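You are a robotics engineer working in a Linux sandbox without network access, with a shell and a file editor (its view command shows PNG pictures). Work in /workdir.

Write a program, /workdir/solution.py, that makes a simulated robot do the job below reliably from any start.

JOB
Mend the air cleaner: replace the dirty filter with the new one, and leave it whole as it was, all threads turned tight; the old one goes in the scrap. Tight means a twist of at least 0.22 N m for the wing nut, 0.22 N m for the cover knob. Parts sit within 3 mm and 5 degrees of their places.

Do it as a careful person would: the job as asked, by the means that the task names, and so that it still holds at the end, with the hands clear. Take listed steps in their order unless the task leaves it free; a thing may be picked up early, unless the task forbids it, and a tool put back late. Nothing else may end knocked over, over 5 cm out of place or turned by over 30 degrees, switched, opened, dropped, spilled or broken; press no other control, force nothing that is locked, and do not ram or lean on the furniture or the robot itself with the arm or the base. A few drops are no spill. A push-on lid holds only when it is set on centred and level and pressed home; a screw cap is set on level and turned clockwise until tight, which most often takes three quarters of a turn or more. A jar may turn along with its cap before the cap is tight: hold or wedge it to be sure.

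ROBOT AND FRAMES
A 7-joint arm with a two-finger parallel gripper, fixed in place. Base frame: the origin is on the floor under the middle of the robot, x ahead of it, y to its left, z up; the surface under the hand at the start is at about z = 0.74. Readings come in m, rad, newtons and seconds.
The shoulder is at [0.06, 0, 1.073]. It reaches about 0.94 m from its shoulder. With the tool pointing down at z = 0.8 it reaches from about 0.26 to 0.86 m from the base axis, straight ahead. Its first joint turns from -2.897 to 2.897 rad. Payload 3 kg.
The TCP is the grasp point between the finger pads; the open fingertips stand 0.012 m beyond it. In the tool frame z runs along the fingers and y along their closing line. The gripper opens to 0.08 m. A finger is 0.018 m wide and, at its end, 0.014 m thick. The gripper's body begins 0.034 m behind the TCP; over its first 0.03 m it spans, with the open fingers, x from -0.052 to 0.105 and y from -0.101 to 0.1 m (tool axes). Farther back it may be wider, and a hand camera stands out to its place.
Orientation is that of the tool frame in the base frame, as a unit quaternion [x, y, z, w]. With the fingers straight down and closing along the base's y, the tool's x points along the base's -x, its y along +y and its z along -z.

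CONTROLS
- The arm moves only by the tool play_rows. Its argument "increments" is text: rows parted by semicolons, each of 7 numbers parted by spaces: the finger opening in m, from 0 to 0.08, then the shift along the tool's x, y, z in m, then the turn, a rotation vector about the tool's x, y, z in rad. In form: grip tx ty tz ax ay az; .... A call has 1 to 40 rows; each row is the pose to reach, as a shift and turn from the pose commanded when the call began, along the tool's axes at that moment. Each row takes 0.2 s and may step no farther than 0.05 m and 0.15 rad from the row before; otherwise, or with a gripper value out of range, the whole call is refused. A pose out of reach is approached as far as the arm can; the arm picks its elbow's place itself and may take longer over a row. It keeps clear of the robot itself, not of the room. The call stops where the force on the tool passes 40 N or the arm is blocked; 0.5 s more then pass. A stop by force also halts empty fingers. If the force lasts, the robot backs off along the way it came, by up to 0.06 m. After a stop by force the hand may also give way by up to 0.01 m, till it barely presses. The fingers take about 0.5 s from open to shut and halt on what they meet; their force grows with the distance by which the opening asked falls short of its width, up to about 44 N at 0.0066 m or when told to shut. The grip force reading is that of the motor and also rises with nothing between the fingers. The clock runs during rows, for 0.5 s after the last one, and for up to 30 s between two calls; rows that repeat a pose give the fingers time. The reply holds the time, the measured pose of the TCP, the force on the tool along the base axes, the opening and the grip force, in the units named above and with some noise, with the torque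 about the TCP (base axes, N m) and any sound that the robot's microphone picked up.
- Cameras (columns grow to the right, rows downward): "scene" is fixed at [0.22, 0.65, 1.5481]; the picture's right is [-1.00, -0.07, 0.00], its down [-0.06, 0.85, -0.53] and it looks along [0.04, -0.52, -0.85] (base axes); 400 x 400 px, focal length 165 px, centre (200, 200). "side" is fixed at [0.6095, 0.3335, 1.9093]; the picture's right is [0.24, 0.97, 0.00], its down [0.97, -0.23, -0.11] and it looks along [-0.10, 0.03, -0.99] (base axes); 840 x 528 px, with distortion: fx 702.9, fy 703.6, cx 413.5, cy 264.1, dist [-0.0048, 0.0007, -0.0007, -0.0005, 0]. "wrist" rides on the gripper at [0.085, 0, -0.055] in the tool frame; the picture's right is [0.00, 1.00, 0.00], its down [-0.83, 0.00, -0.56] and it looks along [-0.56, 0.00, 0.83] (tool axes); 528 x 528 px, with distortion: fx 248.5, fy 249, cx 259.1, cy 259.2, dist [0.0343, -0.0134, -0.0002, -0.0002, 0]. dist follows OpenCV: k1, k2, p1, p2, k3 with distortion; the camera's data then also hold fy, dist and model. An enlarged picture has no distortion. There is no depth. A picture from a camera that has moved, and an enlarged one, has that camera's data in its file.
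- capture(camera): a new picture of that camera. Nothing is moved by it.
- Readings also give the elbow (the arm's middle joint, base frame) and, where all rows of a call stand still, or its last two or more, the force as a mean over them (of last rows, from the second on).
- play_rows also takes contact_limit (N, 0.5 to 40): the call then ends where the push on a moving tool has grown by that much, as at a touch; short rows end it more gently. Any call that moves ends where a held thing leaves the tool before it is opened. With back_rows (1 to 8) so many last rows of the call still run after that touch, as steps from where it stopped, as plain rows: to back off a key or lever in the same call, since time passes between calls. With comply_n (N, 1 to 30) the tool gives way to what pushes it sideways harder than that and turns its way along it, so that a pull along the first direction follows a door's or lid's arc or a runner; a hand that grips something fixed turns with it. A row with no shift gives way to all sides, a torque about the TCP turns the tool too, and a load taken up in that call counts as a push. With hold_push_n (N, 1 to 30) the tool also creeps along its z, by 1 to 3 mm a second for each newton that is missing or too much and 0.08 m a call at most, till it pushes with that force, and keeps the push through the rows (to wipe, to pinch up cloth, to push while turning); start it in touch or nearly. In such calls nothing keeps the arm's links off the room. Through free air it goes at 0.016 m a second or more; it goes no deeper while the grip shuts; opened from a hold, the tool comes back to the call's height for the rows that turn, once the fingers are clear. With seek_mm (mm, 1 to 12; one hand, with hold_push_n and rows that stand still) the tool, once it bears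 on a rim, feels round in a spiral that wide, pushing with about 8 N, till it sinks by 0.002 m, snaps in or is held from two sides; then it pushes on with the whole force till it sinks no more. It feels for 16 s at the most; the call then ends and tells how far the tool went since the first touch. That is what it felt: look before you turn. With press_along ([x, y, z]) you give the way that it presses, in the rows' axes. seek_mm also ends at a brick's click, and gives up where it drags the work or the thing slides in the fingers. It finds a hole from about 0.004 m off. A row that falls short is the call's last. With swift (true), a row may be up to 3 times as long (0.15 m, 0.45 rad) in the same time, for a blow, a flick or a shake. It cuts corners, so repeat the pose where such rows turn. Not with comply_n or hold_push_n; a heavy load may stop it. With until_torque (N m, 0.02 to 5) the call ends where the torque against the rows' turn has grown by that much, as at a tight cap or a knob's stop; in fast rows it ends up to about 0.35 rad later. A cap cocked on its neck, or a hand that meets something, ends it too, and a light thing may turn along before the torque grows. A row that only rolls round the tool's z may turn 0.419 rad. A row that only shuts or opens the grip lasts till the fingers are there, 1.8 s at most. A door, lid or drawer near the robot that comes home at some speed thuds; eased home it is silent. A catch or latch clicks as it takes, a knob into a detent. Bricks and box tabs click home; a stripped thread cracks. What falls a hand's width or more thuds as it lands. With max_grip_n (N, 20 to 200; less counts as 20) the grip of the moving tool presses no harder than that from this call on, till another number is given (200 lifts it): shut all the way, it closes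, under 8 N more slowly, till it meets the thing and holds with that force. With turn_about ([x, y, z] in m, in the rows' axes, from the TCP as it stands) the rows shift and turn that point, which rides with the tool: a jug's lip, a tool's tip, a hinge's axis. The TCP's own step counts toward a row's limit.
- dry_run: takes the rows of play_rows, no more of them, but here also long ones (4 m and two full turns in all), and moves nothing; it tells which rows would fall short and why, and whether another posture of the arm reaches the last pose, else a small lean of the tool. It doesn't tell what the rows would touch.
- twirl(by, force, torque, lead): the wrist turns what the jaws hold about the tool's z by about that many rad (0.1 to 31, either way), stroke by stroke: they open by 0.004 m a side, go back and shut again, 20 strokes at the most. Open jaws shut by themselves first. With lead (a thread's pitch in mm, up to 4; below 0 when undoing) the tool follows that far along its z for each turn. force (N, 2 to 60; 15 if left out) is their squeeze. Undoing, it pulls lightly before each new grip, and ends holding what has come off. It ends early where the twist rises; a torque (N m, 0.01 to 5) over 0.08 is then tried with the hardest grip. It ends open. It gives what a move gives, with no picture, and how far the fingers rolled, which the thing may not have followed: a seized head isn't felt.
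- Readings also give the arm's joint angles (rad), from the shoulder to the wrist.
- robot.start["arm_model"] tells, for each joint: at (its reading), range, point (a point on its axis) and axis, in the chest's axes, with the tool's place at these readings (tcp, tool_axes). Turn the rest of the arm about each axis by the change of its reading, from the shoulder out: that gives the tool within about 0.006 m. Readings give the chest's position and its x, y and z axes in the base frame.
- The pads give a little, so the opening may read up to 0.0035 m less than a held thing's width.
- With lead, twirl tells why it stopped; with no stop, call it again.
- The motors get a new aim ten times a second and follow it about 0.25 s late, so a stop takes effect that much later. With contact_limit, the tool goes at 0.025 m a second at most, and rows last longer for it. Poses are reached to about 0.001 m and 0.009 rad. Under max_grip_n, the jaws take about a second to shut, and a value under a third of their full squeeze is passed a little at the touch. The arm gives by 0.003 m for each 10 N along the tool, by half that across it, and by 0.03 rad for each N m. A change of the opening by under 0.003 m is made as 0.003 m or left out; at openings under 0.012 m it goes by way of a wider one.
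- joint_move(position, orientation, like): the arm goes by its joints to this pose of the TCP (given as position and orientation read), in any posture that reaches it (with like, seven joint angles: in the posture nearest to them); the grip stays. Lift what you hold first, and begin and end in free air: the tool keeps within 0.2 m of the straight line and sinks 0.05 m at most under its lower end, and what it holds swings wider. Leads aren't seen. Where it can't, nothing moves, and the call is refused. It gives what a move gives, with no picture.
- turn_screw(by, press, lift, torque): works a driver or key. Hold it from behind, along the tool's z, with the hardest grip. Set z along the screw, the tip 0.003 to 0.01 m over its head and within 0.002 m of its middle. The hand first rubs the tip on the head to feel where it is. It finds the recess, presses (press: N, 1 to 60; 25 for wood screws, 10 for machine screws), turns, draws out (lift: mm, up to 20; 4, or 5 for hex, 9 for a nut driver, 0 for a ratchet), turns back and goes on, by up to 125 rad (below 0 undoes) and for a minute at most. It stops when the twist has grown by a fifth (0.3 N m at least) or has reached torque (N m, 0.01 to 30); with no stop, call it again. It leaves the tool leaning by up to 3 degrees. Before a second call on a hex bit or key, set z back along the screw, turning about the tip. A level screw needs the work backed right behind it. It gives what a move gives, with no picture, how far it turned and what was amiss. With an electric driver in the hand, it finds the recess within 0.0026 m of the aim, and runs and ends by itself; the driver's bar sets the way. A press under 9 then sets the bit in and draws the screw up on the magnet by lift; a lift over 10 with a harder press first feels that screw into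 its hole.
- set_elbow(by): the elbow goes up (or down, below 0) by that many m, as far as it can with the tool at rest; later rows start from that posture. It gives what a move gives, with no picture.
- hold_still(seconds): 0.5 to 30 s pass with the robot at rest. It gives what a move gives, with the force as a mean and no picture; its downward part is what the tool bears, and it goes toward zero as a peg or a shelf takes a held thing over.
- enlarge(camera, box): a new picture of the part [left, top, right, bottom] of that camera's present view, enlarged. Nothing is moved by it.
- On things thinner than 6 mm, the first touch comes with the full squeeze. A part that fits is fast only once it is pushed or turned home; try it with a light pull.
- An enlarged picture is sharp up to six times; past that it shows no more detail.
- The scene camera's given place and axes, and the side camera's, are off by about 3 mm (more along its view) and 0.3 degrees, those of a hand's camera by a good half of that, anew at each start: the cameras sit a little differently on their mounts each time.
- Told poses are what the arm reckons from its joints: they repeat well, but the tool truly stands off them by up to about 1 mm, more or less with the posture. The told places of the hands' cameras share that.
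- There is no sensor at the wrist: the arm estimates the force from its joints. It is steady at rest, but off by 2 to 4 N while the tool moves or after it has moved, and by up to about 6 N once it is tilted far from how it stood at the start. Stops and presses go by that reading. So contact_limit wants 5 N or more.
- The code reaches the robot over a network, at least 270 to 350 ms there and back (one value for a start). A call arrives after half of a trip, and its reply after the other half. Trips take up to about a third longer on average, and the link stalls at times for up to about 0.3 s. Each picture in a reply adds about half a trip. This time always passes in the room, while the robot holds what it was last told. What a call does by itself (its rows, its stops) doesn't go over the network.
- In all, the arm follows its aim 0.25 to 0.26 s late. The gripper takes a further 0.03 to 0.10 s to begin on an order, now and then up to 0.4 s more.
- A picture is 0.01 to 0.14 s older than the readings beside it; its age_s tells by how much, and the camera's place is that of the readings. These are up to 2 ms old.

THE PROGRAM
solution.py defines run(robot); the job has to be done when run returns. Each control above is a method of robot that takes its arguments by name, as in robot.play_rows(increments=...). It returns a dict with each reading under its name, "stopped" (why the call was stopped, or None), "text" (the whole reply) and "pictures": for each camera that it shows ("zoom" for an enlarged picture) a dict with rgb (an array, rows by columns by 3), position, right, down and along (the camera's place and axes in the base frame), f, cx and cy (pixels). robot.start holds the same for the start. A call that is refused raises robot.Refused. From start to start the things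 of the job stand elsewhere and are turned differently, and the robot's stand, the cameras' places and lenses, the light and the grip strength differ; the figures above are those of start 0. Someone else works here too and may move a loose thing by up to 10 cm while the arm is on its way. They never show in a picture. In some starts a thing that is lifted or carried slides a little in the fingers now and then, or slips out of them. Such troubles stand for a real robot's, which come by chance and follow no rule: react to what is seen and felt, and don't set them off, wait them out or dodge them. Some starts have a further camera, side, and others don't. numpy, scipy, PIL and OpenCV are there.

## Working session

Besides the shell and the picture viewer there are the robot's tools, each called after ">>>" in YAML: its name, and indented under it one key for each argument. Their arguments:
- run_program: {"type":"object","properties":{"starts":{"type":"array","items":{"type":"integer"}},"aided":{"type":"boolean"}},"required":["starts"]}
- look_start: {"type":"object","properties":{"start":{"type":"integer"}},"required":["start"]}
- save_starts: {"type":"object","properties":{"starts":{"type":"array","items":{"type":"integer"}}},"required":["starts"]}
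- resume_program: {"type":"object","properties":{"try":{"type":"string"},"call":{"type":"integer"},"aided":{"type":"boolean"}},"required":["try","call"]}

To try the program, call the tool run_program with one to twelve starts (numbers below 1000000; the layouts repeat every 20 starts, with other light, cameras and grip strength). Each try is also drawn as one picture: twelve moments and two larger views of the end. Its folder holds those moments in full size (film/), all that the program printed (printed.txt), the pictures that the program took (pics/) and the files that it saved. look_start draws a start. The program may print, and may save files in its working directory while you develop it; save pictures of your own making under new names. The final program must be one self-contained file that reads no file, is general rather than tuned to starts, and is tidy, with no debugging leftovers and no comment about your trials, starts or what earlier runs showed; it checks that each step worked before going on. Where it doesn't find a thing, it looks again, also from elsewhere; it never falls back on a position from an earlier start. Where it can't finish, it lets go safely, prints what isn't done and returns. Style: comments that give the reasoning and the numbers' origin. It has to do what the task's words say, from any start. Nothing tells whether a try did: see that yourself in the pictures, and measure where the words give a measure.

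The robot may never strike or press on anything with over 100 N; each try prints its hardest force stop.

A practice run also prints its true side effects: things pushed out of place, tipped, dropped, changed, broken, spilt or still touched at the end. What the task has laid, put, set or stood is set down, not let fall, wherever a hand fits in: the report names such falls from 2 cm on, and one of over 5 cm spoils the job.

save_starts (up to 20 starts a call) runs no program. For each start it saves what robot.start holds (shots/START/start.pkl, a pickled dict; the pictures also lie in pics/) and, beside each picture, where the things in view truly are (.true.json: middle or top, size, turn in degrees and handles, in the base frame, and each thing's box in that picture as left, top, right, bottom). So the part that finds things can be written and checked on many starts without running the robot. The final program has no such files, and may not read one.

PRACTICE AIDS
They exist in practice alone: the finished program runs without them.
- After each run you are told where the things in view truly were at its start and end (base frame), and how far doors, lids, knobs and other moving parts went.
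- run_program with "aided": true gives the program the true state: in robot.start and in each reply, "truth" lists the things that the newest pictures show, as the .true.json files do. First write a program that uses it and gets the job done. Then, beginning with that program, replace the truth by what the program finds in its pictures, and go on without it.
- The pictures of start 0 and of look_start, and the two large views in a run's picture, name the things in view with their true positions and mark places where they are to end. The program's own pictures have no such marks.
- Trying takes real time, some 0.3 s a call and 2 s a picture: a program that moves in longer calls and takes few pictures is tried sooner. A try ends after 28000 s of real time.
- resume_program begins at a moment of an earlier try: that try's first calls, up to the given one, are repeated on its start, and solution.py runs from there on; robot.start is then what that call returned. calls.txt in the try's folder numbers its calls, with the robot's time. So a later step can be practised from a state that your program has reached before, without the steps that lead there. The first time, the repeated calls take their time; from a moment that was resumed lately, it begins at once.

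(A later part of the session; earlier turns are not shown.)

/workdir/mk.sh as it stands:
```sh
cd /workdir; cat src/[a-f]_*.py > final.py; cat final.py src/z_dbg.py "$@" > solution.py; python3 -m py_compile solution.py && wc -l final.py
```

```bash
cd /workdir && cat src/d_view.py src/e_eyes.py
```

```text
# ---------------------------------------------------------------------------------------------
# Sight

CLEAR_EDGE = 0.025      # a slope per pixel that counts in full: a step of about 9 % in brightness


class View:
    """A picture without distortion, its camera, and the pixels that the fingers leave free."""

    def __init__(self, picture):
        self.rgb, self.f = np.ascontiguousarray(picture['rgb']), float(picture['f'])
        self.centre = np.array([picture['cx'], picture['cy']], float)
        if 'dist' in picture:
            lens, plain = (np.array([[self.f, 0, self.centre[0]], [0, fy, self.centre[1]], [0, 0, 1]])
                           for fy in (picture['fy'], self.f))
            self.rgb = cv2.undistort(self.rgb, lens, np.array(picture['dist'], float), None, plain)
        self.eye = np.array(picture['position'], float)
        self.axes = np.array([picture['right'], picture['down'], picture['along']], float)
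        self.free = np.ones(self.rgb.shape[:2], np.float32)
        self.known_slopes = {}

    def correct(self, error):
        """Shifts and turns the camera along and about its own axes."""
        self.eye = self.eye + error[:3] @ self.axes
        self.axes = Rot.from_rotvec(error[3:] @ self.axes).apply(self.axes)

    def project(self, points):
        local = (np.atleast_2d(points) - self.eye) @ self.axes.T
        return self.centre + self.f * local[:, :2] / np.maximum(local[:, 2:], 0.001)

    def at_height(self, pixel, z):
        ray = np.r_[(pixel - self.centre) / self.f, 1] @ self.axes
        return self.eye + ray * (z - self.eye[2]) / ray[2]

    def covered(self, points):
        """The pixels that a convex body covers."""
        corners = cv2.convexHull(np.int32(self.project(points)))
        return cv2.fillConvexPoly(np.zeros_like(self.free), corners, 1)

    def hide(self, points):
        self.free *= 1 - self.covered(points)

    def coloured(self, colour):
        hsv = cv2.cvtColor(cv2.GaussianBlur(np.float32(self.rgb) / 255, (0, 0), 0.7), cv2.COLOR_RGB2HSV)
        hsv[..., 0] = wrap(hsv[..., 0], 360)
        low, high = np.transpose(colour)
        return np.all((hsv >= low) & (hsv <= high), axis=2) * self.free

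    def layers(self, blur):
        """Log brightness and two colour shares: shadows hardly show in the latter."""
        red, green, blue = np.moveaxis(cv2.GaussianBlur(np.float32(self.rgb), (0, 0), blur), 2, 0)
        total = red + green + blue + 40     # the offset keeps the grain of dark pixels down
        return np.dstack([np.log(total), (red - blue) / total, (green - blue) / total])

    def odd(self):
        """Pixels that are not plain bench: of another colour than most, or with fine detail."""
        layers = self.layers(0.9)
        tint = np.abs(layers[..., 1] - np.median(layers[..., 1])) > 0.07
        detail = np.abs(layers[..., 0] - cv2.GaussianBlur(layers[..., 0], (0, 0), 2.5))
        detail = cv2.GaussianBlur(detail, (0, 0), 1.5)
        return (tint | (detail > 0.012 + 2 * np.median(detail))) * self.free

    def slopes(self, weights):
        if weights not in self.known_slopes:
            layers = self.layers(1.3) * np.float32(weights)
            self.known_slopes[weights] = [cv2.Sobel(layers, cv2.CV_32F, dx, 1 - dx) / 8 * self.free[..., None]
                                          for dx in (1, 0)]
        return self.known_slopes[weights]

    def outline(self, part, place, step=5.0):
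        """Points on the part's visible edges, every few pixels: in space, as pixels, and their normals."""
        solids, faces = part.shape
        if np.dot(place.axis, self.eye - place.foot) < part.height + 0.03:
            faces = []
        hulls, samples = [], []
        for points in solids + faces:
            points = place.turn.apply(points) + place.foot
            pixels = self.project(points)
            order = cv2.convexHull(np.float32(pixels), returnPoints=False)[:, 0]
            points, pixels = points[order], pixels[order]
            sides = np.roll(pixels, -1, 0) - pixels
            lengths = np.linalg.norm(sides, axis=1) + 1e-9
            normals = sides[:, ::-1] * [1, -1] / lengths[:, None]
            hulls.append((normals, (pixels * normals).sum(1)))
            ends = np.r_[0, np.cumsum(lengths)]
            along = np.arange(step / 2, min(ends[-1], 5000), step)
            i = np.searchsorted(ends, along, 'right') - 1
            share = ((along - ends[i]) / lengths[i])[:, None]
            samples.append(np.c_[points[i] + share * (np.roll(points, -1, 0) - points)[i],
                                 pixels[i] + share * sides[i], normals[i]])
        # A solid's outline is lost inside any other solid, a face's edge behind a solid that stands over it.
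        for k, piece in enumerate(solids + faces):
            for solid, (normals, offsets) in zip(solids, hulls):
                if solid is not piece and (k < len(solids) or solid[:, 2].min() > piece[:, 2].max()):
                    outside = samples[k][:, 3:5] + 0.5 * samples[k][:, 5:]
                    samples[k] = samples[k][(outside @ normals.T - offsets).max(1) > 0]
        samples = np.vstack(samples)
        samples = samples[map_coordinates(self.free, samples[:, [4, 3]].T, order=0, cval=1) > 0]
        return samples[:, :3], samples[:, 3:5], samples[:, 5:]


MAP_STEP = 0.003
MAP = np.stack(np.meshgrid(np.arange(-0.3, 1.1, MAP_STEP), np.arange(-1.1, 1.1, MAP_STEP)), axis=2)


def from_above(view, mask, z):
    """A mask of the picture laid on the level plane at z, over all that the arm can reach."""
    pixels = view.project(np.c_[MAP.reshape(-1, 2), np.full(MAP.size // 2, z)])
    return cv2.remap(np.float32(mask), np.float32(pixels.reshape(MAP.shape)), None, cv2.INTER_LINEAR)


def patches(view, mask, z, radius, count=12):
    """Places at height z where the mask fills a circle of this radius and little around it."""
    plan = from_above(view, mask, z)
    inner, outer = (cv2.GaussianBlur(plan, (0, 0), share * radius / MAP_STEP) for share in (0.6, 1.2))
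    contrast = inner - 1.25 * outer
    found = []
    for _ in range(count):
        row, column = np.unravel_index(contrast.argmax(), contrast.shape)
        if contrast[row, column] < 0.02:
            break
        found.append((contrast[row, column], np.r_[MAP[row, column], z]))
        cv2.circle(contrast, (int(column), int(row)), int(2 * radius / MAP_STEP), 0, -1)
    return found


def shroud_bearing(view, stud):
    """The direction from the stud to the engine, and the red area that tells it.

    Within 0.115 m of the stud, the only red is the near edge of the round shroud, and that is
    symmetric about the line sought."""
    offsets = MAP - stud[:2]
    red = from_above(view, view.coloured(RED), 0.872) * (np.linalg.norm(offsets, axis=2) < 0.115)
    return azimuth((offsets * red[..., None]).sum((0, 1))), red.sum() * MAP_STEP ** 2


def edge_strength(gx, gy, nx, ny):
    """How strong an edge with this normal is; slopes along the edge count against it."""
    return np.linalg.norm(gx * nx + gy * ny, axis=-1) - 0.7 * np.linalg.norm(gy * nx - gx * ny, axis=-1)


def nearest_edges(slopes, pixels, normals, reach):
    """For each outline point, the way along its normal to the best edge, and how clear that is."""
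    steps = np.arange(-reach, reach + 0.1, 0.5)
    line = np.float32(pixels[:, None] + steps[:, None] * normals[:, None])
    gx, gy = (cv2.remap(slope, line, None, cv2.INTER_LINEAR) for slope in slopes)
    strength = edge_strength(gx, gy, *normals.T[:, :, None, None])
    inner = strength[:, 1:-1]
    peaks = np.where((inner >= strength[:, :-2]) & (inner >= strength[:, 2:]), inner, 0)
    best = np.argmax(peaks * np.exp(-(steps[1:-1] / reach) ** 2), axis=1)
    return steps[best + 1], np.clip(peaks[np.arange(len(best)), best] / CLEAR_EDGE, 0, 1)


def refine(view, part, place, spread):
    """Moves a place till the part's outline lies on the picture's edges (robust least squares).

    The spread says how far off the place may be: three shifts and three turns, in base axes."""
    total = np.zeros(6)     # in units of the spread
    for reach in (12, 12, 8, 6, 4, 3, 3):   # pixels
        points, pixels, normals = view.outline(part, place)
        if len(points) < 20:
            return Place(place.foot, place.turn)
        offsets, weights = nearest_edges(view.slopes(part.layers), pixels, normals, reach)
        # How many pixels each point moves along its normal as it moves in space.
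        pull = np.c_[normals * view.f, -((pixels - view.centre) * normals).sum(1)] @ view.axes
        pull /= (points - view.eye) @ view.axes[2:].T
        middle = place.middle(part)
        rows = np.c_[pull, np.cross(points - middle, pull)] * spread
        change = np.zeros(6)
        for _ in range(4):
            # Neighbouring points err alike, so each counts as if it were good to 2.5 pixels only.
            trust = weights / 2.5 ** 2 / (1 + ((offsets - rows @ change) / (0.3 * reach)) ** 2)
            change = np.linalg.solve(rows.T @ (rows * trust[:, None]) + np.eye(6), rows.T @ (trust * offsets) - total)
        total += change
        score = np.mean(weights * np.exp(-((offsets - rows @ change) / 2.0) ** 2))
        shift, swing = np.split(change * spread, 2)
        turn = Rot.from_rotvec(swing) * place.turn
        place = Place(middle + shift - turn.apply(UP) * part.height / 2, turn, score)
    return place


def match(view, part, places, spread, reach):
    """The best fit of the part among the given places, each shifted by up to reach.

    Each outline is first slid over coarse maps of the edges in eight directions; the best few
    are then refined."""
    cell = 5
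    maps = [np.clip(edge_strength(*view.slopes(part.layers), np.cos(angle), np.sin(angle)) / CLEAR_EDGE, 0, 1)
            for angle in np.float32(np.arange(8) * np.pi / 8)]
    maps = np.array([cv2.dilate(edges, np.ones((cell + 2, cell + 2)))[cell // 2::cell, cell // 2::cell] for edges in maps])
    maps -= 0.5 * np.roll(maps, 4, axis=0)      # clutter has edges in all directions
    span = int(reach * view.f / np.linalg.norm(places[0].foot - view.eye) / cell) + 1
    windows = sliding_window_view(np.pad(maps, ((0, 0), (span, span + 1), (span, span + 1))), (2 * span + 1,) * 2, (1, 2))
    trials = []
    for place in places:
        _, pixels, normals = view.outline(part, place, step=8.0)
        if len(pixels) >= 12:
            directions = np.round(np.arctan2(normals[:, 1], normals[:, 0]) * 8 / np.pi).astype(int) % 8
            columns, rows = np.clip(pixels // cell, 0, np.array(windows.shape[2:0:-1]) - 1).astype(int).T
            votes = windows[directions, rows, columns].mean(0)
            shift = (np.array(np.unravel_index(votes.argmax(), votes.shape))[::-1] - span) * cell
            middle = place.middle(part)
            moved = view.at_height(view.project(middle)[0] + shift, middle[2]) - middle
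            trials.append((votes.max(), Place(place.foot + moved, place.turn)))
    trials.sort(key=lambda trial: -trial[0])
    fits = [refine(view, part, place, spread) for _, place in trials[:4 + len(trials) // 20]]
    return max(fits, key=lambda fit: fit.score, default=places[0])


SEEN, SURE = 0.5, 0.68      # true fits score 0.55 to 0.95, chance fits in clutter under 0.5


class Eyes:
    """Finds parts with the wrist camera."""

    def __init__(self, robot, arm):
        self.robot, self.arm = robot, arm
        self.first_view, self.first_pose = View(robot.start['pictures']['wrist']), arm.measured()
        self.error = np.zeros(6)    # of the camera's mounting, see calibrate

    def view(self, point=None, size=None):
        """A new picture: the whole one, or enlarged to this distance round a point."""
        first = self.first_view
        if point is None:
            view = View(self.robot.capture(camera='wrist')['pictures']['wrist'])
        else:
            # The camera rides on the hand, so the first picture's data tell where the point shows.
            point = to_base(self.first_pose, to_tool(self.arm.measured(), point))
            side = min(first.free.shape) - 1
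            half = int(np.clip(first.f * size / max((point - first.eye) @ first.axes[2], 0.01), side / 12, side / 2))
            x, y = (int(value) for value in np.clip(first.project(point)[0], half, side - half))
            view = View(self.robot.enlarge(camera='wrist', box=[x - half, y - half, x + half, y + half])['pictures']['zoom'])
        # The hand settles by up to 1 mm after a move's reply; the camera's place tells where it is now.
        turn = Rot.from_matrix(view.axes.T @ first.axes) * attitude(self.first_pose)
        position = view.eye - turn.apply(to_tool(self.first_pose, first.eye))
        self.arm.reading = {**self.arm.reading, 'position': position, 'orientation': turn.as_quat()}
        view.correct(self.error)
        for side in (-1, 1):
            view.hide(turn.apply(finger(side, self.arm.reading['opening'])) + position)
        return view

    def close_view(self, part, point, reach):
        return self.view(point, 1.3 * part.radius + 0.01 + reach)

    def fit(self, view, part, places, spread, reach):
        """The best of the places; it scores nothing where the part's colour is not there."""
        place = match(view, part, places, spread, reach)
        if part in (OLD, NEW) and place.axis[2] < -0.5:     # a filter's two ends are alike
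            place = Place(place.foot + place.axis * part.height, place.turn * Rot.from_euler('x', np.pi), place.score)
        if part.colour:
            inside = view.covered(place.points(part)) * view.free
            if (view.coloured(part.colour) * inside).sum() < 0.15 * inside.sum():
                place.score = 0.0
        return place

    def look(self, part, place, reach=0.012):
        """The part's place if it is near this one and stands or lies much like it, else None."""
        view = self.close_view(part, place.middle(part), reach)
        places = [Place(place.foot, place.turn * Rot.from_euler('z', deg(spin))) for spin in part.spins]
        found = self.fit(view, part, places, [0.004] * 3 + [0.05, 0.05, 0.1], reach)
        return found if found.score > SEEN else None

    def look_in_hand(self, part, carried):
        """The held part's place in the tool frame, or None. It may have swung about the closing line."""
        view = self.close_view(part, to_base(self.arm.measured(), carried.middle(part)), 0.008)
        hand = self.arm.measured()
        spins = part.spins if part is KNOB else [0]     # the pads have lined up the nut's wings
        places = [Place(to_base(hand, swing.apply(carried.foot)),
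                        attitude(hand) * swing * carried.turn * Rot.from_euler('z', deg(spin)))
                  for swing in (Rot.from_euler('y', deg(angle)) for angle in (0, -12, 12, -24, 24, -40, 40)) for spin in spins]
        found = self.fit(view, part, places, [0.003] * 3 + [0.08] * 3, 0.008)
        if found.score > SEEN:
            return Place(to_tool(hand, found.foot), attitude(hand).inv() * found.turn, found.score)
        return None

    def identify(self, part, point):
        """The part's place if it is on the line of sight to the point, however it lies, else None.

        The likely ways are tried first: on either end on the bench, then toppled, then on top of something."""
        view = self.close_view(part, point, 0.02)
        pixel = view.project(point)[0]
        ends = [(0, tilt, spin) for tilt in (0, 180) for spin in part.spins]
        sides = [(way, tilt, spin) for way in range(0, 360, 15) for tilt in part.tilts for spin in part.rolls]
        best = Place(point, Rot.identity())
        for angles, heights in ((ends, [BENCH]), (sides, [BENCH]), (ends + sides, [0.78, 0.82])):
            places = [resting(part, np.r_[view.at_height(pixel, z + min(part.radius, part.height / 2))[:2], z], turn)
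                      for turn in Rot.from_euler('ZYZ', deg(angles)) for z in heights] if angles else []
            if places and best.score < SURE:
                spread = [0.01, 0.01, 0.002 if heights == [BENCH] else 0.015, 0.15, 0.15, 0.15]
                best = max(best, self.fit(view, part, places, spread, 0.02), key=lambda place: place.score)
        return best if best.score > SEEN else None

    def sightings(self, view, part):
        """Points of a whole picture where the part may lie on the bench, the likeliest first."""
        mask = view.odd()
        if part.colour:
            mask = np.maximum(view.coloured(part.colour), 0.4 * mask)
        radius = part.radius * (0.7 if part is NUT else 1)  # the nut fills little of its circle
        return [point for _, point in patches(view, mask, BENCH + part.height / 2, radius, 20)]

    def calibrate(self, sights):
        """Finds the camera's mounting error from pictures of the seated knob. Returns the knob's foot.

        sights are the camera's axes, its place, and the knob's foot as seen from there. The error turns with the
        hand and the knob does not, which tells them apart. The mounting is off by about 2 mm and 3 mrad, the
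        arm by 0.7 mm; a fit is good to 0.2 mm across the view and 0.5 mm along it."""
        rows = [np.c_[np.zeros((6, 3)), np.diag([1 / 0.002] * 3 + [1 / 0.003] * 3)], np.eye(9)[2:3] / 0.0007]
        values = [np.zeros(6), [KNOB.seat / 0.0007]]
        for axes, eye, foot in sights:
            weight = 1 / np.array([0.0002, 0.0002, 0.0005])
            rows.append(weight[:, None] * np.c_[axes, -np.eye(3), -np.cross(np.eye(3), axes @ (foot - eye)).T])
            values.append(weight * (axes @ foot))
        solution = np.linalg.lstsq(np.vstack(rows), np.concatenate(values), rcond=None)[0]
        self.error = self.error + solution[3:]
        return solution[:3]
```

```bash
cd /workdir && cat src/f_job.py
```

```text
# ---------------------------------------------------------------------------------------------
# The job

HOVER = 0.045           # from this high over a grip the camera sees the whole part between the fingers
UPRIGHT = deg(15)       # a part that stands straighter than this has not toppled
PITCHES = deg(np.arange(-25, 56, 5))    # beyond these the camera or the gripper's body meets the bench
# Where the hand looks over the bench from: ahead and left of the stud, and its yaw (degrees).
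LOOKOUTS = (-0.23, 0, 0), (-0.18, -0.18, 0), (-0.18, 0.18, 0), (0, 0, 150), (-0.08, 0, 0), (-0.1, -0.1, 90), (-0.1, 0.1, -80)


class Handler:
    """Knows where things are, and takes, carries and sets down the parts."""

    def __init__(self, robot):
        self.robot = robot
        self.arm = Arm(robot)
        self.eyes = Eyes(robot, self.arm)
        self.stud = None        # a point of the stud's axis
        self.heading = 0.0      # from the stud to the engine
        self.at = {}            # the places of the parts that are not in the hand
        self.part = None        # the part that was gripped last
        self.carried = None     # and its place in the tool frame
        self.shunned = []       # spots where something was in the way of setting down

    # What is where

    def point(self, ahead, left, z):
        return Rot.from_euler('z', self.heading).apply([ahead, left, 0]) + self.on_stud(z)

    def on_stud(self, z):
        return np.r_[self.stud[:2], z]

    def is_on_stud(self, part):
        place = self.at.get(part)
        return place is not None and apart(place.middle(part), self.stud) < 0.006 and place.tilt < UPRIGHT

    def blocks(self, but=None):
        blocks = [Block(self.stud, 0.791, 0.047),                                   # the cleaner's dish
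                  Block(self.stud, STUD_TOP, 0.004),
                  Block(self.point(SHROUD_AHEAD, 0, 0), 0.885, 0.10),               # the shroud
                  Block(self.point(SHROUD_AHEAD, 0, 0), ENGINE_TOP, 0.06),          # the starter on it
                  Block(self.point(0.155, -0.03, 0), 0.80, 0, (0.10, 0.11), self.heading),   # base and intake pipe
                  Block(self.point(0.175, -0.12, 0), 0.87, 0, (0.06, 0.06), self.heading),   # cylinder head
                  Block(self.point(0.30, 0.36, 0), 1.0, 0, (0.19, 0.25), self.heading)]      # the standing leaflet
        for part, place in self.at.items():
            points = place.points(part)
            top = points[:, 2].max()
            if part is TRAY:
                walls = [((x, 0, 0), (0, 0.075)) for x in (-0.058, 0.058)] + [((0, y, 0), (0.06, 0)) for y in (-0.073, 0.073)]
                blocks += [Block(place.foot + place.turn.apply(middle), top, 0.003, half, place.yaw) for middle, half in walls]
            elif part is not but:
                middle = place.middle(part)
                blocks.append(Block(middle, top, np.hypot(*(points - middle)[:, :2].T).max()))
        return blocks

    def locate(self, view, part):
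        """Looks for a part where it was, on the stud, and wherever the whole picture shows something like it."""
        others = {other: place for other, place in self.at.items() if other not in (part, TRAY)}
        guesses = [self.at[part]] if part in self.at else []
        if part is self.part and not any(self.is_on_stud(other) and other.seat == part.seat != COVER.seat for other in others):
            guesses.append(Place(self.on_stud(part.seat + part.thread), Rot.identity()))
        for guess in guesses:
            place = self.eyes.look(part, guess)
            if place and place.score > SURE:
                return place
        points = [point for point in self.eyes.sightings(view, part) if self.could_hold(point) and
                  all(apart(point, place.middle(other)) > 0.7 * other.radius for other, place in others.items())]
        best = None
        for point in points[:4]:
            place = self.eyes.identify(part, point)
            if place and place.score > SURE:
                return place
            if place and (best is None or place.score > best.score):
                best = place
        return best

    def could_hold(self, point):
        """Is the point over the bench, before the leaflet with its pictures of the parts?"""
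        ahead, left, _ = Rot.from_euler('z', -self.heading).apply(point - self.stud)
        return -0.36 < ahead < (0.1 if left > 0.1 else 0.3) and np.hypot(*point[:2]) < 0.95

    def find(self, wanted):
        """Looks over the bench, from one place after another till the wanted part is found.

        Things may have been moved meanwhile, so the first look also checks the other loose parts."""
        for number, (ahead, left, yaw) in enumerate(LOOKOUTS):
            pose = hand_pose(self.point(ahead, left, 1.02), self.heading + deg(yaw))
            if self.way_to(pose) is None:
                continue
            self.travel(pose, OPEN)
            view = self.eyes.view()
            for part in list(self.at) if number == 0 else []:
                if part not in (wanted, TRAY) and not self.is_on_stud(part) and not any(
                        apart(point, self.at[part].middle(part)) < 0.025 for point in self.eyes.sightings(view, part)[:2]):
                    self.at[part] = self.locate(view, part) or self.at[part]
            place = self.locate(view, wanted)
            if place:
                self.at[wanted] = place
                return
        self.at.pop(wanted, None)
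        raise GiveUp('the %s is nowhere to be seen' % wanted.name)

    # Ways

    def load(self):
        """Points all through the held part, in the tool frame."""
        if not self.arm.held:
            return np.zeros((0, 3))
        points = np.vstack([self.part.points[::5] * [share, share, 1] for share in (1, 0.5, 0)])
        return self.carried.turn.apply(points) + self.carried.foot

    def way_to(self, goal, then=()):
        """A way that the arm can follow, or None.

        The empty hand passes over everything. A part is carried slowly and no higher than need
        be, so that it comes to no harm if it slips. If the arm is too short for turning while
        the hand is tipped, the hand is levelled for the turn."""
        start, level = self.arm.pose, [1, 1, 1, 1, 0, 0]
        step, floor = (0.015, BENCH + 0.015) if self.arm.held else (0.04, ENGINE_TOP + 0.01)
        body = np.vstack([hand_points(self.arm.held or OPEN), self.load()])
        blocks = self.blocks() if self.stud is not None else [Block(start[:3], floor)]
        for corners in ([goal], [start * level, goal * level, goal]):
            way = np.array([start] + split(start, corners, step))
            for pose in way:
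                pose[2] += rise_needed(to_base(pose, body), blocks, floor)
            count = np.arange(len(way))
            way[:, 2] = (way[:, 2] - step * np.abs(count[:, None] - count)).max(1)   # ramps up to each rise
            # The arm cuts corners, so it rests where the way straight up ends and the way down begins.
            way = split(start, [way[0], way[0], *way, way[-1], goal], 1.25 * step)
            if self.arm.can_follow(way + list(then)):
                return way
        return None

    def travel(self, goal, opening=None):
        way = self.way_to(goal)
        if way is None:
            raise Trouble('it is out of reach')
        if opening is not None and self.arm.pose[2] < ENGINE_TOP:
            # The fingers may still be round a part: they keep their opening till they are up.
            self.arm.go(*way, step=0.05)
            self.arm.move(grip=opening)
        else:
            self.arm.go(*way, grip=opening, step=0.05)

    def choose(self, options, opening, but=None, floor=BENCH):
        """The best of the (cost, pose) options: clear of things, within the wrist's range, and in reach."""
        points, blocks = hand_points(opening), self.blocks(but)
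        ranked = []
        for cost, pose in options:
            # The last joint allows -119 to 209 degrees; near 180 a tipped hand is in a singular posture.
            if deg(-100) <= pose[3] - azimuth(pose) <= deg(150 if abs(pose[4]) > 0.15 else 185):
                hand = to_base(pose, points)
                if hand[:, 2].min() > floor + 0.001:
                    room = clearance(hand, blocks)
                    ranked.append((cost + 1000 * max(0, 0.005 - room) + 20 * max(0, 0.03 - room), pose))
        refused = []
        for _, pose in sorted(ranked, key=lambda option: option[0]):
            if all(np.abs(pose - other)[3:].max() > deg(20) for other in refused):
                if self.way_to(raised(pose, HOVER), then=[pose]) is not None:
                    return pose
                refused.append(pose)
        raise Trouble('no pose of the hand reaches it')

    # Taking

    def work_yaw(self, part):
        """The hand's yaw at the stud. A tipped hand leans away from the engine, 30 degrees off the singular posture."""
        return self.heading + deg(150 if part.pitch else 0)

    def grip_pose(self, part, place, yaw, pitch):
        return hand_pose(place.foot + place.axis * part.hold, yaw, pitch, depth=part.depth)

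    def plan_grip(self, part):
        place = self.at[part]
        if place.tilt > UPRIGHT:
            raise GiveUp('toppled')
        yaws = place.yaw + np.pi * np.arange(-2, 3) if part is NUT else self.heading + deg(np.arange(-120, 200, 15))
        if self.is_on_stud(part) and part is not NUT:
            yaws = [self.work_yaw(part)]
        options = [(3 * (pitch != part.pitch) + abs(pitch - part.pitch) + 0.1 * abs(yaw - self.work_yaw(part)),
                    self.grip_pose(part, place, yaw, pitch)) for yaw in yaws for pitch in deg([0, 20, 35, -20])]
        return self.choose(options, part.gape, but=part)

    def hover(self, part, pose):
        """Goes over the pose and takes a close look at the part."""
        self.travel(raised(pose, HOVER), part.gape)
        place = self.eyes.look(part, self.at[part])
        if place is None:
            raise Trouble('it is not where it was')
        self.at[part] = place
        return place

    def close_in(self, pose):
        self.arm.go(raised(pose, HOVER - 0.01))
        if not self.arm.lower(pose):
            raise Trouble('something is in the way of the fingers')

    def take_hold(self, part):
        """Notes that the part is in the hand, and how."""
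        place, hand = self.at.pop(part), self.arm.measured()
        self.part, self.carried = part, Place(to_tool(hand, place.foot), attitude(hand).inv() * place.turn)
        self.check_hold()

    def check_hold(self):
        seen = self.eyes.look_in_hand(self.part, self.carried)
        self.carried = seen or self.carried
        return seen is not None

    def pick(self, part):
        pose = self.plan_grip(part)
        place = self.hover(part, pose)
        yaw = pose[3] + (wrap(place.yaw - pose[3], np.pi) if part is NUT else 0)
        if abs(yaw - pose[3]) > deg(15):
            raise Trouble('it has been turned')
        self.close_in(self.grip_pose(part, place, yaw, pose[4]))
        if not self.arm.shut_on(part.width):
            raise Trouble('the fingers did not get it')
        self.take_hold(part)

    def upright_pitch(self):
        """The pitch of the hand at which the held part is upright."""
        axis = self.carried.axis
        return np.arctan2(axis[0], -axis[2])

    def is_held_straight(self):
        """A screw is turned about the hand's axis; for other parts the hand can make up for a small swing."""
        slack = deg(2.5 if self.part.thread else 6)
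        return abs(self.upright_pitch() - self.part.pitch) < slack and abs(self.carried.axis[1]) < deg(4)

    def fetch(self, part):
        """Picks a part up, setting it down and taking it anew till it is held straight."""
        for _ in range(6):
            self.pick(part)
            if self.is_held_straight():
                return
            self.park()
        raise Trouble('it cannot be taken straight')

    # Setting down

    def holding_pose(self, foot, yaw, pitch=None):
        """The pose that has the held part's foot at this point, with the part upright unless a pitch is given."""
        if pitch is None:
            pitch = self.upright_pitch()
            if abs(pitch - self.part.pitch) < deg(1.5):     # no more than the pictures' error
                pitch = self.part.pitch
        pose = np.r_[0, 0, 0, yaw, pitch, 0]
        pose[:3] = foot - attitude(pose).apply(self.carried.foot)
        return pose

    def resting_pose(self, spot, yaw, pitch):
        """The pose that has the held part's lowest point on the surface, and its middle over the spot."""
        turn = attitude([0, 0, 0, yaw, pitch, 0]) * self.carried.turn
        return self.holding_pose(resting(self.part, spot, turn).foot, yaw, pitch)

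    def set_down(self, spot):
        """Stands the held part on the spot, as nearly upright as the hand can hold it there."""
        arm, part = self.arm, self.part
        upright = self.upright_pitch()
        pitches = [*PITCHES, np.clip(upright, PITCHES[0], PITCHES[-1])]
        options = [(10 * abs(wrap(pitch - upright)) + 0.1 * abs(yaw - arm.pose[3]), self.resting_pose(spot, yaw, pitch))
                   for yaw in arm.pose[3] + deg(np.arange(-270, 271, 15)) for pitch in pitches
                   if abs(wrap(pitch - upright)) < max(deg(25), abs(wrap(pitches[-1] - upright)) + deg(15))]
        pose = self.choose(options, part.gape, floor=spot[2])
        self.travel(raised(pose, 0.02))
        self.check_hold()
        pose = self.resting_pose(spot, pose[3], pose[4])
        if not arm.lower(pose, beyond=0.012, slack=0.006):
            self.shunned.append(spot)
            raise Trouble('something is in the way of setting it down')
        self.let_go()

    def let_go(self):
        """Opens the fingers, rises and checks how the part was left."""
        part, hand = self.part, self.arm.measured()
        place = Place(to_base(hand, self.carried.foot), attitude(hand) * self.carried.turn)
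        if place.tilt < 2 * UPRIGHT:    # it settles on its foot
            below = np.r_[place.middle(part)[:2], place.points(part)[:, 2].min()]
            place = Place(below, Rot.from_euler('z', place.yaw))
        self.at[part] = place
        self.arm.release(part.gape)
        self.arm.go(raised(self.arm.pose, HOVER))
        seen = self.eyes.look(part, place)
        if seen and seen.score > SURE:
            self.at[part] = seen
        else:
            self.find(part)

    def park(self):
        """Sets the held part on the bench: near the stud, but with room for the hand, and well in reach."""
        blocks = self.blocks() + [Block(spot, 1.0) for spot in self.shunned]

        def cost(spot):
            reach = np.hypot(*spot[:2])
            lacking = max(0, 0.13 - clearance(spot[None], blocks)) + max(0, 0.42 - reach) + max(0, reach - 0.72)
            return apart(spot, self.stud) + 8 * lacking
< truncated lines 298-314 >
... engine. The pictures at hand are tried first, then the
        hand looks round."""
        home = self.arm.pose
        views = [View(picture) for picture in self.robot.start['pictures'].values()]
        for swing in deg([0, 35, -35, 70, -70, 105, -105]):
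            if swing:
                self.stud = None
                pose = np.r_[Rot.from_euler('z', swing).apply(home[:3]), azimuth(home) + swing, 0, 0]
                if self.way_to(pose) is None:
                    continue
                self.travel(pose)
                views = [self.eyes.view()]
            guesses = [(contrast, point, *shroud_bearing(view, point)) for view in views
                       for contrast, point in patches(view, view.coloured(KNOB.colour), 0.87, KNOB.radius)]
            # A whole knob has a contrast of over 0.3, and the shroud's near edge covers over 0.002 m2.
            guesses = [guess for guess in guesses if guess[0] > 0.18 and guess[3] > 0.001]
            for _, self.stud, self.heading, _ in sorted(guesses, key=lambda guess: -guess[0])[:3]:
                self.heading = azimuth(self.stud) + wrap(self.heading - azimuth(self.stud))
                if self.confirm_cleaner():
                    return
        raise GiveUp('the air cleaner is nowhere to be seen')

    def confirm_cleaner(self):
        """Looks from the first lookout. That depends on the heading, which shows best from there: so twice."""
        for _ in range(2):
            pose = hand_pose(self.point(LOOKOUTS[0][0], 0, 1.02), self.heading)
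            if self.way_to(pose) is None:
                return False
            self.travel(pose, OPEN)
            knob = self.eyes.look(KNOB, Place(self.on_stud(KNOB.seat), Rot.identity()), reach=0.025)
            if knob is None or abs(knob.foot[2] - KNOB.seat) > 0.01:
                return False
            self.stud = knob.foot
            self.heading += wrap(shroud_bearing(self.eyes.view(), self.stud)[0] - self.heading)
        self.at = {part: Place(self.on_stud(part.seat), Rot.identity()) for part in (OLD, NUT, COVER, KNOB)}
        self.at[TRAY] = Place(self.point(0, TRAY_LEFT, BENCH), Rot.from_euler('z', self.heading))
        return True

    def measure_stud(self):
        """The stud is needed to half a millimetre, so the camera is calibrated on the knob from four sides."""
        sights = []
        for turn, height in ((170, 0.045), (170, 0.015), (90, 0.08), (0, 0.015), (0, 0.045), (-80, 0.045)):
            pose = self.knob_pose(height, turn)
            if sights:
                self.arm.go(pose)
            else:
                self.travel(pose, OPEN)
            view = self.eyes.close_view(KNOB, self.at[KNOB].middle(KNOB), 0.008)
            place = self.eyes.fit(view, KNOB, standing(KNOB, self.on_stud(KNOB.seat)), [0.01] * 3 + [0.005, 0.005, 0.1], 0.012)
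            if place.score > SEEN:
                sights.append((view.axes, view.eye, place.foot))
        if len(sights) < 4:
            raise Trouble('it cannot be seen well enough')
        self.stud = self.eyes.calibrate(sights)
        for part in (OLD, NUT, COVER, KNOB):
            self.at[part].foot = self.on_stud(part.seat)

    # Threads

    def is_fast(self):
        """A light pull tells whether the thread holds the gripped part."""
        start = self.arm.pose
        fast = self.arm.feel(raised(start, 0.005))
        if fast:
            self.arm.move(start)
        return fast

    def is_tight(self, nudge, opening, least):
        """Nudges the screw on till the twist is over the least twice running.

        The arm's reading of the twist has an offset that stays while it turns one way; it shows with the jaws open."""
        arm = self.arm
        grip = arm.grip
        arm.move(grip=opening)
        offset = arm.reading['ft_torque'][2]
        arm.move(grip=grip)
        twists = [0.0]
        for _ in range(8):
            nudge()
            twists.append(arm.reading['ft_torque'][2] - offset)
            if min(twists[-2:]) > least:
                return True
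        return False

    def rise_of(self, part):
        return np.clip(self.at[part].foot[2] - part.seat, 0, part.thread)

    def come_free(self, part, yaw):
        """Notes that the gripped screw has come off its thread."""
        self.screwed.remove(part)
        foot = self.arm.measured()[:3] - UP * part.hold
        self.at[part] = Place(foot, Rot.from_euler('z', yaw))
        self.take_hold(part)

    # The knob (1 mm a turn) is gripped and turned. The wrist swings from -80 to 160 degrees.

    def knob_pose(self, rise, turn):
        return hand_pose(self.on_stud(KNOB.seat + KNOB.hold + rise), azimuth(self.stud) + deg(turn))

    def reach_knob(self, turn):
        self.hover(KNOB, self.knob_pose(0, turn))
        rise = self.rise_of(KNOB)
        self.close_in(self.knob_pose(rise, turn))
        return rise

    def unscrew_knob(self):
        arm = self.arm
        rise = self.reach_knob(-80)
        for _ in range(20):     # twice what the thread needs
            if not arm.shut_on(KNOB.width):
                raise Trouble('the fingers did not get it')
            self.part = KNOB
            arm.roll(deg(240), 0.0)
            if not self.is_fast():
                return self.come_free(KNOB, 0.0)
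            arm.held = None
            arm.roll(self.knob_pose(0, -80)[3] - arm.pose[3], 0.046)
            rise = min(rise + 0.001 * 240 / 360, KNOB.thread)
            arm.go(self.knob_pose(rise, -80))
        raise Trouble('it does not come off')

    def tighten_knob(self):
        """The pads slip on the knob at 0.45 N m or more, so it cannot be overdone; 0.35 leaves a margin both ways."""
        arm = self.arm
        rise = self.reach_knob(160)
        for _ in range(18):
            rise -= 0.001 * 200 / 360
            arm.go(self.knob_pose(max(rise, 0), 160))
            stopped = arm.roll(deg(-200), 0.0, until_torque=0.5, max_grip_n=200)
            if (stopped or rise < -0.0015) and self.is_tight(lambda: arm.roll(deg(-7), 0.0), 0.046, 0.35):
                return
            arm.roll(self.knob_pose(0, 160)[3] - arm.pose[3], 0.046)
        raise Trouble('it does not get tight')

    # The nut (1.25 mm a turn) would snap out of a grip on its wing tips. It is pushed round
    # instead, with the fingers 0.028 m apart: then they bear on the wings' sides, and the wings
    # lead the hand by 41 degrees. The hand leans away from the shroud as it turns.

    def nut_pose(self, rise, turn):
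        lean = deg(8) * np.clip(1.41 * np.sin(deg(turn)), -1, 1)
        return hand_pose(self.on_stud(NUT.seat + 0.014 + rise), self.heading + deg(turn), lean=lean, depth=0.006)

    def nut_turn(self):
        return np.degrees(self.arm.pose[3] - self.heading)

    def nut_swing(self, rise, turn, **options):
        now = self.nut_turn()
        turns = np.linspace(now, turn, 2 + int(abs(turn - now) / (16 if options.get('swift') else 8)))
        return self.arm.move(self.arm.pose, *[self.nut_pose(rise, angle) for angle in turns[1:]], **options)

    def nut_stroke(self, rise, way, **options):
        """Swings back with open fingers, closes in 21 degrees behind the wings and pushes them about half a turn."""
        end = 150 if way > 0 else -50
        start = self.wings - way * 62
        start += 180 * np.round((end - way * 180 - start) / 180 + way * 0.35)
        if self.nut_swing(rise, start, grip=NUT.gape, swift=True):
            raise Trouble('the hand is blocked')
        stopped = self.nut_swing(rise, end, grip=0.028, **options)
        self.note_wings(way, start + way * 62)
        return stopped

    def note_wings(self, way, before):
        self.wings = before + way * max(0, way * (self.nut_turn() - before) + 41)

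    def reach_nut(self):
        place = self.hover(NUT, self.nut_pose(0.005, 0))
        self.wings = np.degrees(place.yaw - self.heading)
        rise = self.rise_of(NUT)
        self.close_in(self.nut_pose(rise, 0))
        return rise

    def unscrew_nut(self):
        arm = self.arm
        rise = self.reach_nut()
        for _ in range(24):     # twice what the thread needs
            rise += 0.00125 / 2
            height = min(rise, NUT.thread)
            if self.nut_stroke(height, 1):
                raise Trouble('it is stuck')
            if rise > NUT.thread + 0.0007:
                self.nut_swing(height, wrap(self.wings, 180), grip=NUT.gape)
                yaw = arm.pose[3]
                arm.go(hand_pose(self.on_stud(NUT.seat + NUT.hold + height), yaw))
                self.part = NUT
                if arm.shut_on(NUT.width, 25) and not self.is_fast():
                    return self.come_free(NUT, yaw)
                arm.release(NUT.gape)
        raise Trouble('it does not come off')

    def tighten_nut(self):
        """The twist grows by 0.02 N m a degree once the nut is down; twice the twist asked for leaves a margin."""
        rise = self.reach_nut()
        for _ in range(20):
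            rise = max(rise - 0.00125 / 2, 0)
            if self.nut_stroke(rise, -1, until_torque=0.5):
                before = self.nut_turn() - 41 + wrap(self.wings - self.nut_turn() + 41, 180)
                if self.is_tight(lambda: self.nut_swing(rise, self.nut_turn() - 7), NUT.gape, 0.45):
                    return
                self.note_wings(-1, before)
        raise Trouble('it does not get tight')

    # Putting on

    def thread_on(self, yaw):
        """Lowers the held part over the stud, down to its seat or to the start of its thread."""
        arm, part = self.arm, self.part
        line = self.filter_line if part.pitch else self.stud[:2]
        over, home = np.r_[line, STUD_TOP + 0.008], np.r_[line, part.seat + part.thread]
        self.travel(self.holding_pose(over, yaw))
        if not self.check_hold() or not self.is_held_straight():
            raise Trouble('it has shifted in the fingers')
        arm.go(self.holding_pose(over - 0.004 * UP, yaw))
        goal = self.holding_pose(home, yaw)
        for _ in range(3):
            arm.feel(raised(goal, -0.004))
            if arm.pose[2] < goal[2] + 0.002:
                return
            # It bears on the stud's tip or a shoulder: feel round for the hole.
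            arm.move(arm.pose, arm.pose, arm.pose, hold_push_n=8, seek_mm=4,
                     press_along=[float(value) for value in attitude(arm.pose).inv().apply(-UP)])
            arm.pose = arm.measured()
            goal[:2] = arm.pose[:2]
        raise Trouble('it does not go down the stud')

    def start_thread(self, swing):
        """Turns the held screw about its own axis till a pull shows that the thread has caught."""
        arm = self.arm
        for _ in range(3):
            arm.move(raised(arm.pose, -0.001))
            foot, pitch = to_base(arm.pose, self.carried.foot), arm.pose[4]
            poses = [self.holding_pose(foot, arm.pose[3] - turn, pitch) for turn in np.linspace(0, swing, 1 + int(swing / 0.13))]
            arm.move(*poses)
            if self.is_fast():
                self.screwed.add(self.part)
                return
            arm.move(*poses[::-1])
        raise Trouble('its thread does not catch')

    # The steps

    def is_scrapped(self):
        tray, place = self.at[TRAY], self.at[OLD]
        inside = tray.turn.inv().apply(place.middle(OLD) - tray.foot)
        return np.all(np.abs(inside[:2]) < (0.04, 0.055)) and place.points(OLD)[:, 2].min() < TRAY_FLOOR + 0.008

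    def is_aside(self, part):
        place = self.at[part]
        return apart(place.foot, self.stud) > 0.07 and place.points(part)[:, 2].min() < TRAY_FLOOR + 0.008

    def take_off(self, part):
        """Takes a part off the cleaner, and sets it on the bench or, if it is the dirty filter, in the tray."""
        if self.is_scrapped() if part is OLD else self.is_aside(part):
            return
        if part in self.screwed:
            self.unscrew_knob() if part is KNOB else self.unscrew_nut()
        else:
            seated = self.is_on_stud(part)
            self.pick(part)
            if part is OLD and seated and self.filter_line is None:
                # The arm's errors differ with its posture, so the new filter goes where the old one was held.
                self.filter_line = to_base(self.arm.measured(), self.carried.foot)[:2]
        if part is OLD:
            self.set_down(np.r_[self.at[TRAY].foot[:2], TRAY_FLOOR])
        else:
            self.park()
        if not (self.is_scrapped() if part is OLD else self.is_aside(part)):
            raise Trouble('it did not stay where it was set')

    def is_seated(self, part):
        place = self.at[part]
        return apart(place.foot, self.stud) < 0.003 and abs(place.foot[2] - part.seat) < 0.0025 and place.tilt < deg(4)

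    def put_on(self, part):
        """Puts a part on the cleaner, and turns it tight if it has a thread."""
        if not self.is_on_stud(part):
            self.find(part)
        if part not in self.screwed and (part.thread or not self.is_seated(part)):
            self.fetch(part)
            yaw, swing = {KNOB: (azimuth(self.stud) + deg(160), deg(240)), NUT: (self.heading + deg(45), deg(80))}.get(
                part, (self.work_yaw(part), 0))
            self.thread_on(yaw)
            if part.thread:
                self.start_thread(swing)
            self.let_go()
        if part in self.screwed:
            self.tighten_knob() if part is KNOB else self.tighten_nut()
            self.arm.release(part.gape)
            self.arm.go(raised(self.arm.pose, HOVER))
            self.at[part] = self.eyes.look(part, Place(self.on_stud(part.seat), Rot.identity())) or self.at[part]
            if not self.is_seated(part):
                self.take_off(part)
        if not self.is_seated(part):
            raise Trouble('it does not sit on its seat')

    def recover(self, part):
        """After a trouble: frees the hand, and finds the part again."""
        if self.arm.held and self.part not in self.screwed:
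            self.park()
        else:
            self.arm.release(part.gape)
            self.find(part)

    def persist(self, step, part):
        for attempt in range(8):
            try:
                if attempt:
                    self.recover(part)
                return step(part)
            except Trouble as trouble:
                print('%s: %s' % (part.name, trouble))
        raise GiveUp('the %s gave trouble again and again' % part.name)

    def mend(self):
        self.find_cleaner()
        self.find(NEW)
        self.persist(lambda part: self.measure_stud(), KNOB)
        for part in (KNOB, COVER, NUT, OLD):
            self.persist(self.take_off, part)
        for part in (NEW, NUT, COVER, KNOB):
            self.persist(self.put_on, part)
        self.find(OLD)


def run(robot):
    try:
        Mender(robot).mend()
        print('The air cleaner is mended.')
    except (GiveUp, Trouble) as reason:
        print('Not done:', reason)
```

```bash
cd /workdir && sed -n 290,320p src/f_job.py; cat src/z_dbg.py; cat lg.py dv.py vt.py t_tray.py
```

```text
    def park(self):
        """Sets the held part on the bench: near the stud, but with room for the hand, and well in reach."""
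        blocks = self.blocks() + [Block(spot, 1.0) for spot in self.shunned]

        def cost(spot):
            reach = np.hypot(*spot[:2])
            lacking = max(0, 0.13 - clearance(spot[None], blocks)) + max(0, 0.42 - reach) + max(0, reach - 0.72)
            return apart(spot, self.stud) + 8 * lacking
        self.set_down(min((self.point(ahead, left, BENCH) for ahead in np.arange(-0.23, -0.02, 0.02)
                           for left in np.arange(-0.34, 0.35, 0.02)), key=cost))


class Mender(Handler):
    """The steps of the job."""

    def __init__(self, robot):
        super().__init__(robot)
        self.screwed = {KNOB, NUT}      # the parts whose threads are engaged
        self.filter_line = None         # the stud as the tipped hand finds it
        self.wings = 0.0                # the yaw of the nut's wings, in degrees from the heading

    # Finding the cleaner

    def find_cleaner(self):
        """The cleaner is the yellow knob next to the red engine. The pictures at hand are tried first, then the
        hand looks round."""
        home = self.arm.pose
        views = [View(picture) for picture in self.robot.start['pictures'].values()]
        for swing in deg([0, 35, -35, 70, -70, 105, -105]):
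            if swing:
                self.stud = None

import pickle, os
np.set_printoptions(suppress=True, linewidth=200)
_N = [0]; _LAST = {}
def _wrap(cls, name, after=None, before=None):
    f = getattr(cls, name)
    def g(self, *a, **k):
        if before: before(self, *a, **k)
        r = f(self, *a, **k)
        if after: after(self, r, *a, **k)
        return r
    setattr(cls, name, g)
_play = Arm.play
def _p(self, inc, goal, **opt):
    try: return _play(self, inc, goal, **opt)
    finally:
        o = self.reading; opt.pop('press_along', None)
        print('  %7.1f' % o['time_s'], np.round(goal[:3], 4), np.round(np.degrees(goal[3:]), 1), opt or '', '->', o['position'], 'F', o['force'], 'Tz', o['ft_torque'][2], 'g', o['opening'], o['grip_force'], (o['stopped'] or '')[:110], o.get('sound', '') or '')
        if 'seek_mm' in opt: print('SEEK', o['text'].replace('\n', ' | ')[-260:])
Arm.play = _p
def _v(self, view, point=None, size=None):
    o = _LAST['reply']; _N[0] += 1
    pic = o['pictures']['wrist' if point is None else 'zoom']
    _LAST['lag'] = np.round((to_tool(self.arm.measured(), np.array(pic['position'])) - to_tool(self.first_pose, self.first_view.eye)) * 1000, 1)
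    _LAST.update(n=_N[0], d=dict(tag='x', pic=o['pictures']['wrist' if point is None else 'zoom'], truth=o.get('truth'), hand=self.arm.measured(), opening=self.arm.reading['opening'], error=self.error))
    if point is None: pickle.dump(_LAST['d'], open('d%03d_wide.pkl' % _N[0], 'wb'))
_wrap(Eyes, 'view', _v)
def _f(self, place, view, part, places, spread, reach):
    d = _LAST['d']; d.update(part=part.name, foot=place.foot, quat=place.turn.as_quat(), score=place.score)
    pickle.dump(d, open('d%03d_%s.pkl' % (_LAST['n'], part.name.replace(' ', '-')), 'wb'))
    t = [t for t in d['truth'] or [] if t['name'] == part.name.replace('new ', '')]
    err = ''
    if t and 'foot_top_z' in t[0]:
        t = t[0]; m = place.middle(part)
        err = 'ERR %s truetilt %s yaw %.0f' % (np.round((m - np.r_[t['centre'][:2], np.mean(t['foot_top_z'])]) * 1000, 1), t.get('tilt'), np.degrees(wrap(place.yaw - deg(t['yaw'] + 90), np.pi)) if part in (NUT, TRAY) else 0)
    print('FIT', _LAST['n'], part.name, len(places), 'score %.2f' % place.score, np.round(place.foot, 4), 'tilt %.1f' % np.degrees(place.tilt), err)
_wrap(Eyes, 'fit', _f)
_wrap(Eyes, 'calibrate', lambda s, r, *a: print('CAL', np.round(r, 4), np.round(s.error * 1000, 1)))
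_wrap(Eyes, 'look_in_hand', lambda s, r, *a: r and print('INHAND', np.round(r.foot * 1000, 1), np.round(np.degrees([np.arctan2(r.axis[0], -r.axis[2]), r.axis[1]]), 1)))
_wrap(Arm, 'can_follow', lambda s, r, way: r or print('NOREACH', np.round(way[-1][:3], 3), np.round(np.degrees(way[-1][3:]))))
_wrap(Handler, 'choose', lambda s, r, o, opening, but=None, floor=0: print('CHOSE', np.round(r[:3], 3), np.round(np.degrees(r[3:] - [s.heading, 0, 0])), 'room %.3f' % clearance(to_base(r, hand_points(opening)), s.blocks(but))))
_wrap(Mender, 'confirm_cleaner', lambda s, r: print('CLEANER', r, np.round(s.stud, 4), 'heading %.1f' % np.degrees(s.heading)))
for _n in ('take_off', 'put_on', 'find', 'recover'):
    _wrap(Mender, _n, before=lambda s, part, _n=_n: print('STEP', _n, part.name, s.arm.reading['time_s']))
_it = Mender.is_tight
def _t(self, nudge, opening, least):
    L = []
    def n():
        if not L: L.append(self.arm.reading['ft_torque'][2])
        nudge(); L.append(self.arm.reading['ft_torque'][2])
    r = _it(self, n, opening, least); print('TWIST', r, L); return r
Mender.is_tight = _t

def _hook(self, robot, arm):
    for name in ('capture', 'enlarge'):
        def g(f=getattr(robot, name), **k):
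            _LAST['reply'] = f(**k); return _LAST['reply']
        setattr(robot, name, g)
_wrap(Eyes, '__init__', before=_hook)

def _hook2(self, robot):
    def g(f=robot.dry_run, **k):
        try: r = f(**k)
        except robot.Refused as e: print('DRYREF', e); raise
        if not r['text'].startswith('every'): print('DRY', r['text'][:150].replace('\n', '|'))
        return r
    robot.dry_run = g
_wrap(Arm, '__init__', before=_hook2)
import sys,re
for l in open(sys.argv[1]):
    l=l.rstrip()
    l=l.replace('the force on the tool changed by as much as was asked; the commanded pose now lies on the r','CONTACT').replace('the torque grew by the amount asked; the commanded pose is now the measured one','TORQUE').replace('stopped in ','').replace("'",'').replace('contact_limit','cl').replace('until_torque','ut').replace('max_grip_n','mg')
    l=re.sub(r', size: \[[^\]]*\]','',l); l=re.sub(r' +',' ',l)
    print(l[:230])
from vt import *
ncol,size=int(sys.argv[1]),int(sys.argv[2]); ims=[]
for f in sys.argv[3:]:
    d=pickle.load(open(f,'rb')); v=view(d); name=f.split('_start')[1][:-4][:16]
    if 'foot' in d: ims.append(draw(v,PARTS[d['part']],Place(d['foot'],Rot.from_quat(d['quat'])),'%s %.2f'%(name,d['score'])))
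    else: im=v.rgb[:,:,::-1].copy(); cv2.putText(im,name,(3,20),0,.7,(255,255,255),2); ims.append(im)
sheet(ims,ncol,size)
import glob,pickle,numpy as np,cv2,sys,json,time
exec(''.join(open('/workdir/src/'+f).read() for f in ('a_head.py','b_parts.py','c_arm.py','d_view.py')))
from dm import sheet
np.set_printoptions(suppress=True,linewidth=200)
PARTS={p.name:p for p in (KNOB,COVER,NUT,OLD,NEW,TRAY)}; PARTS['filter']=NEW
def item(f):
    d=pickle.load(open(f,'rb')); kind,name=d['tag'].split(' ',1); part=PARTS[name]
    t=[t for t in d['truth'] if t['name']==name]
    if not t: return None
    t=t[0]; d.update(kind=kind,part=part,t=t,file=f)
    z=np.mean(t['foot_top_z'])-part.height/2
    if kind=='bench' and part is not OLD: z=.74
    if kind=='seated': z=part.seat
    d['place']=Place(np.r_[t['centre'][:2],z],Rot.from_euler('z',deg(t['yaw']+90))); return d
def view(d):
    v=View(d['pic'])
    if 'error' in d: v.correct(d['error'])
    for s in (-1,1): v.hide(attitude(d['hand']).apply(finger(s,d['opening']))+d['hand'][:3])
    return v
def draw(v,part,place,txt='',gain=1.2):
    im=np.clip(v.rgb[:,:,::-1]*gain,0,255).astype(np.uint8).copy()
    for u in v.outline(part,place)[1]: cv2.circle(im,(int(u[0]*16),int(u[1]*16)),14,(0,255,0),-1,cv2.LINE_AA,4)
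    cv2.putText(im,txt,(3,20),0,.7,(255,255,255),2); return im

def _tv(self, *a):
    if self.part is OLD:
        self.eyes.view()
_wrap(Handler, 'check_hold', before=_tv)
def _tz(self, r, part):
    if part is NEW: self.eyes.look(TRAY, self.at[TRAY], 0.02)
_wrap(Mender, 'find', _tz)
```

```bash
cd /workdir && sh mk.sh t_tray.py
```

```text
1320 final.py
```

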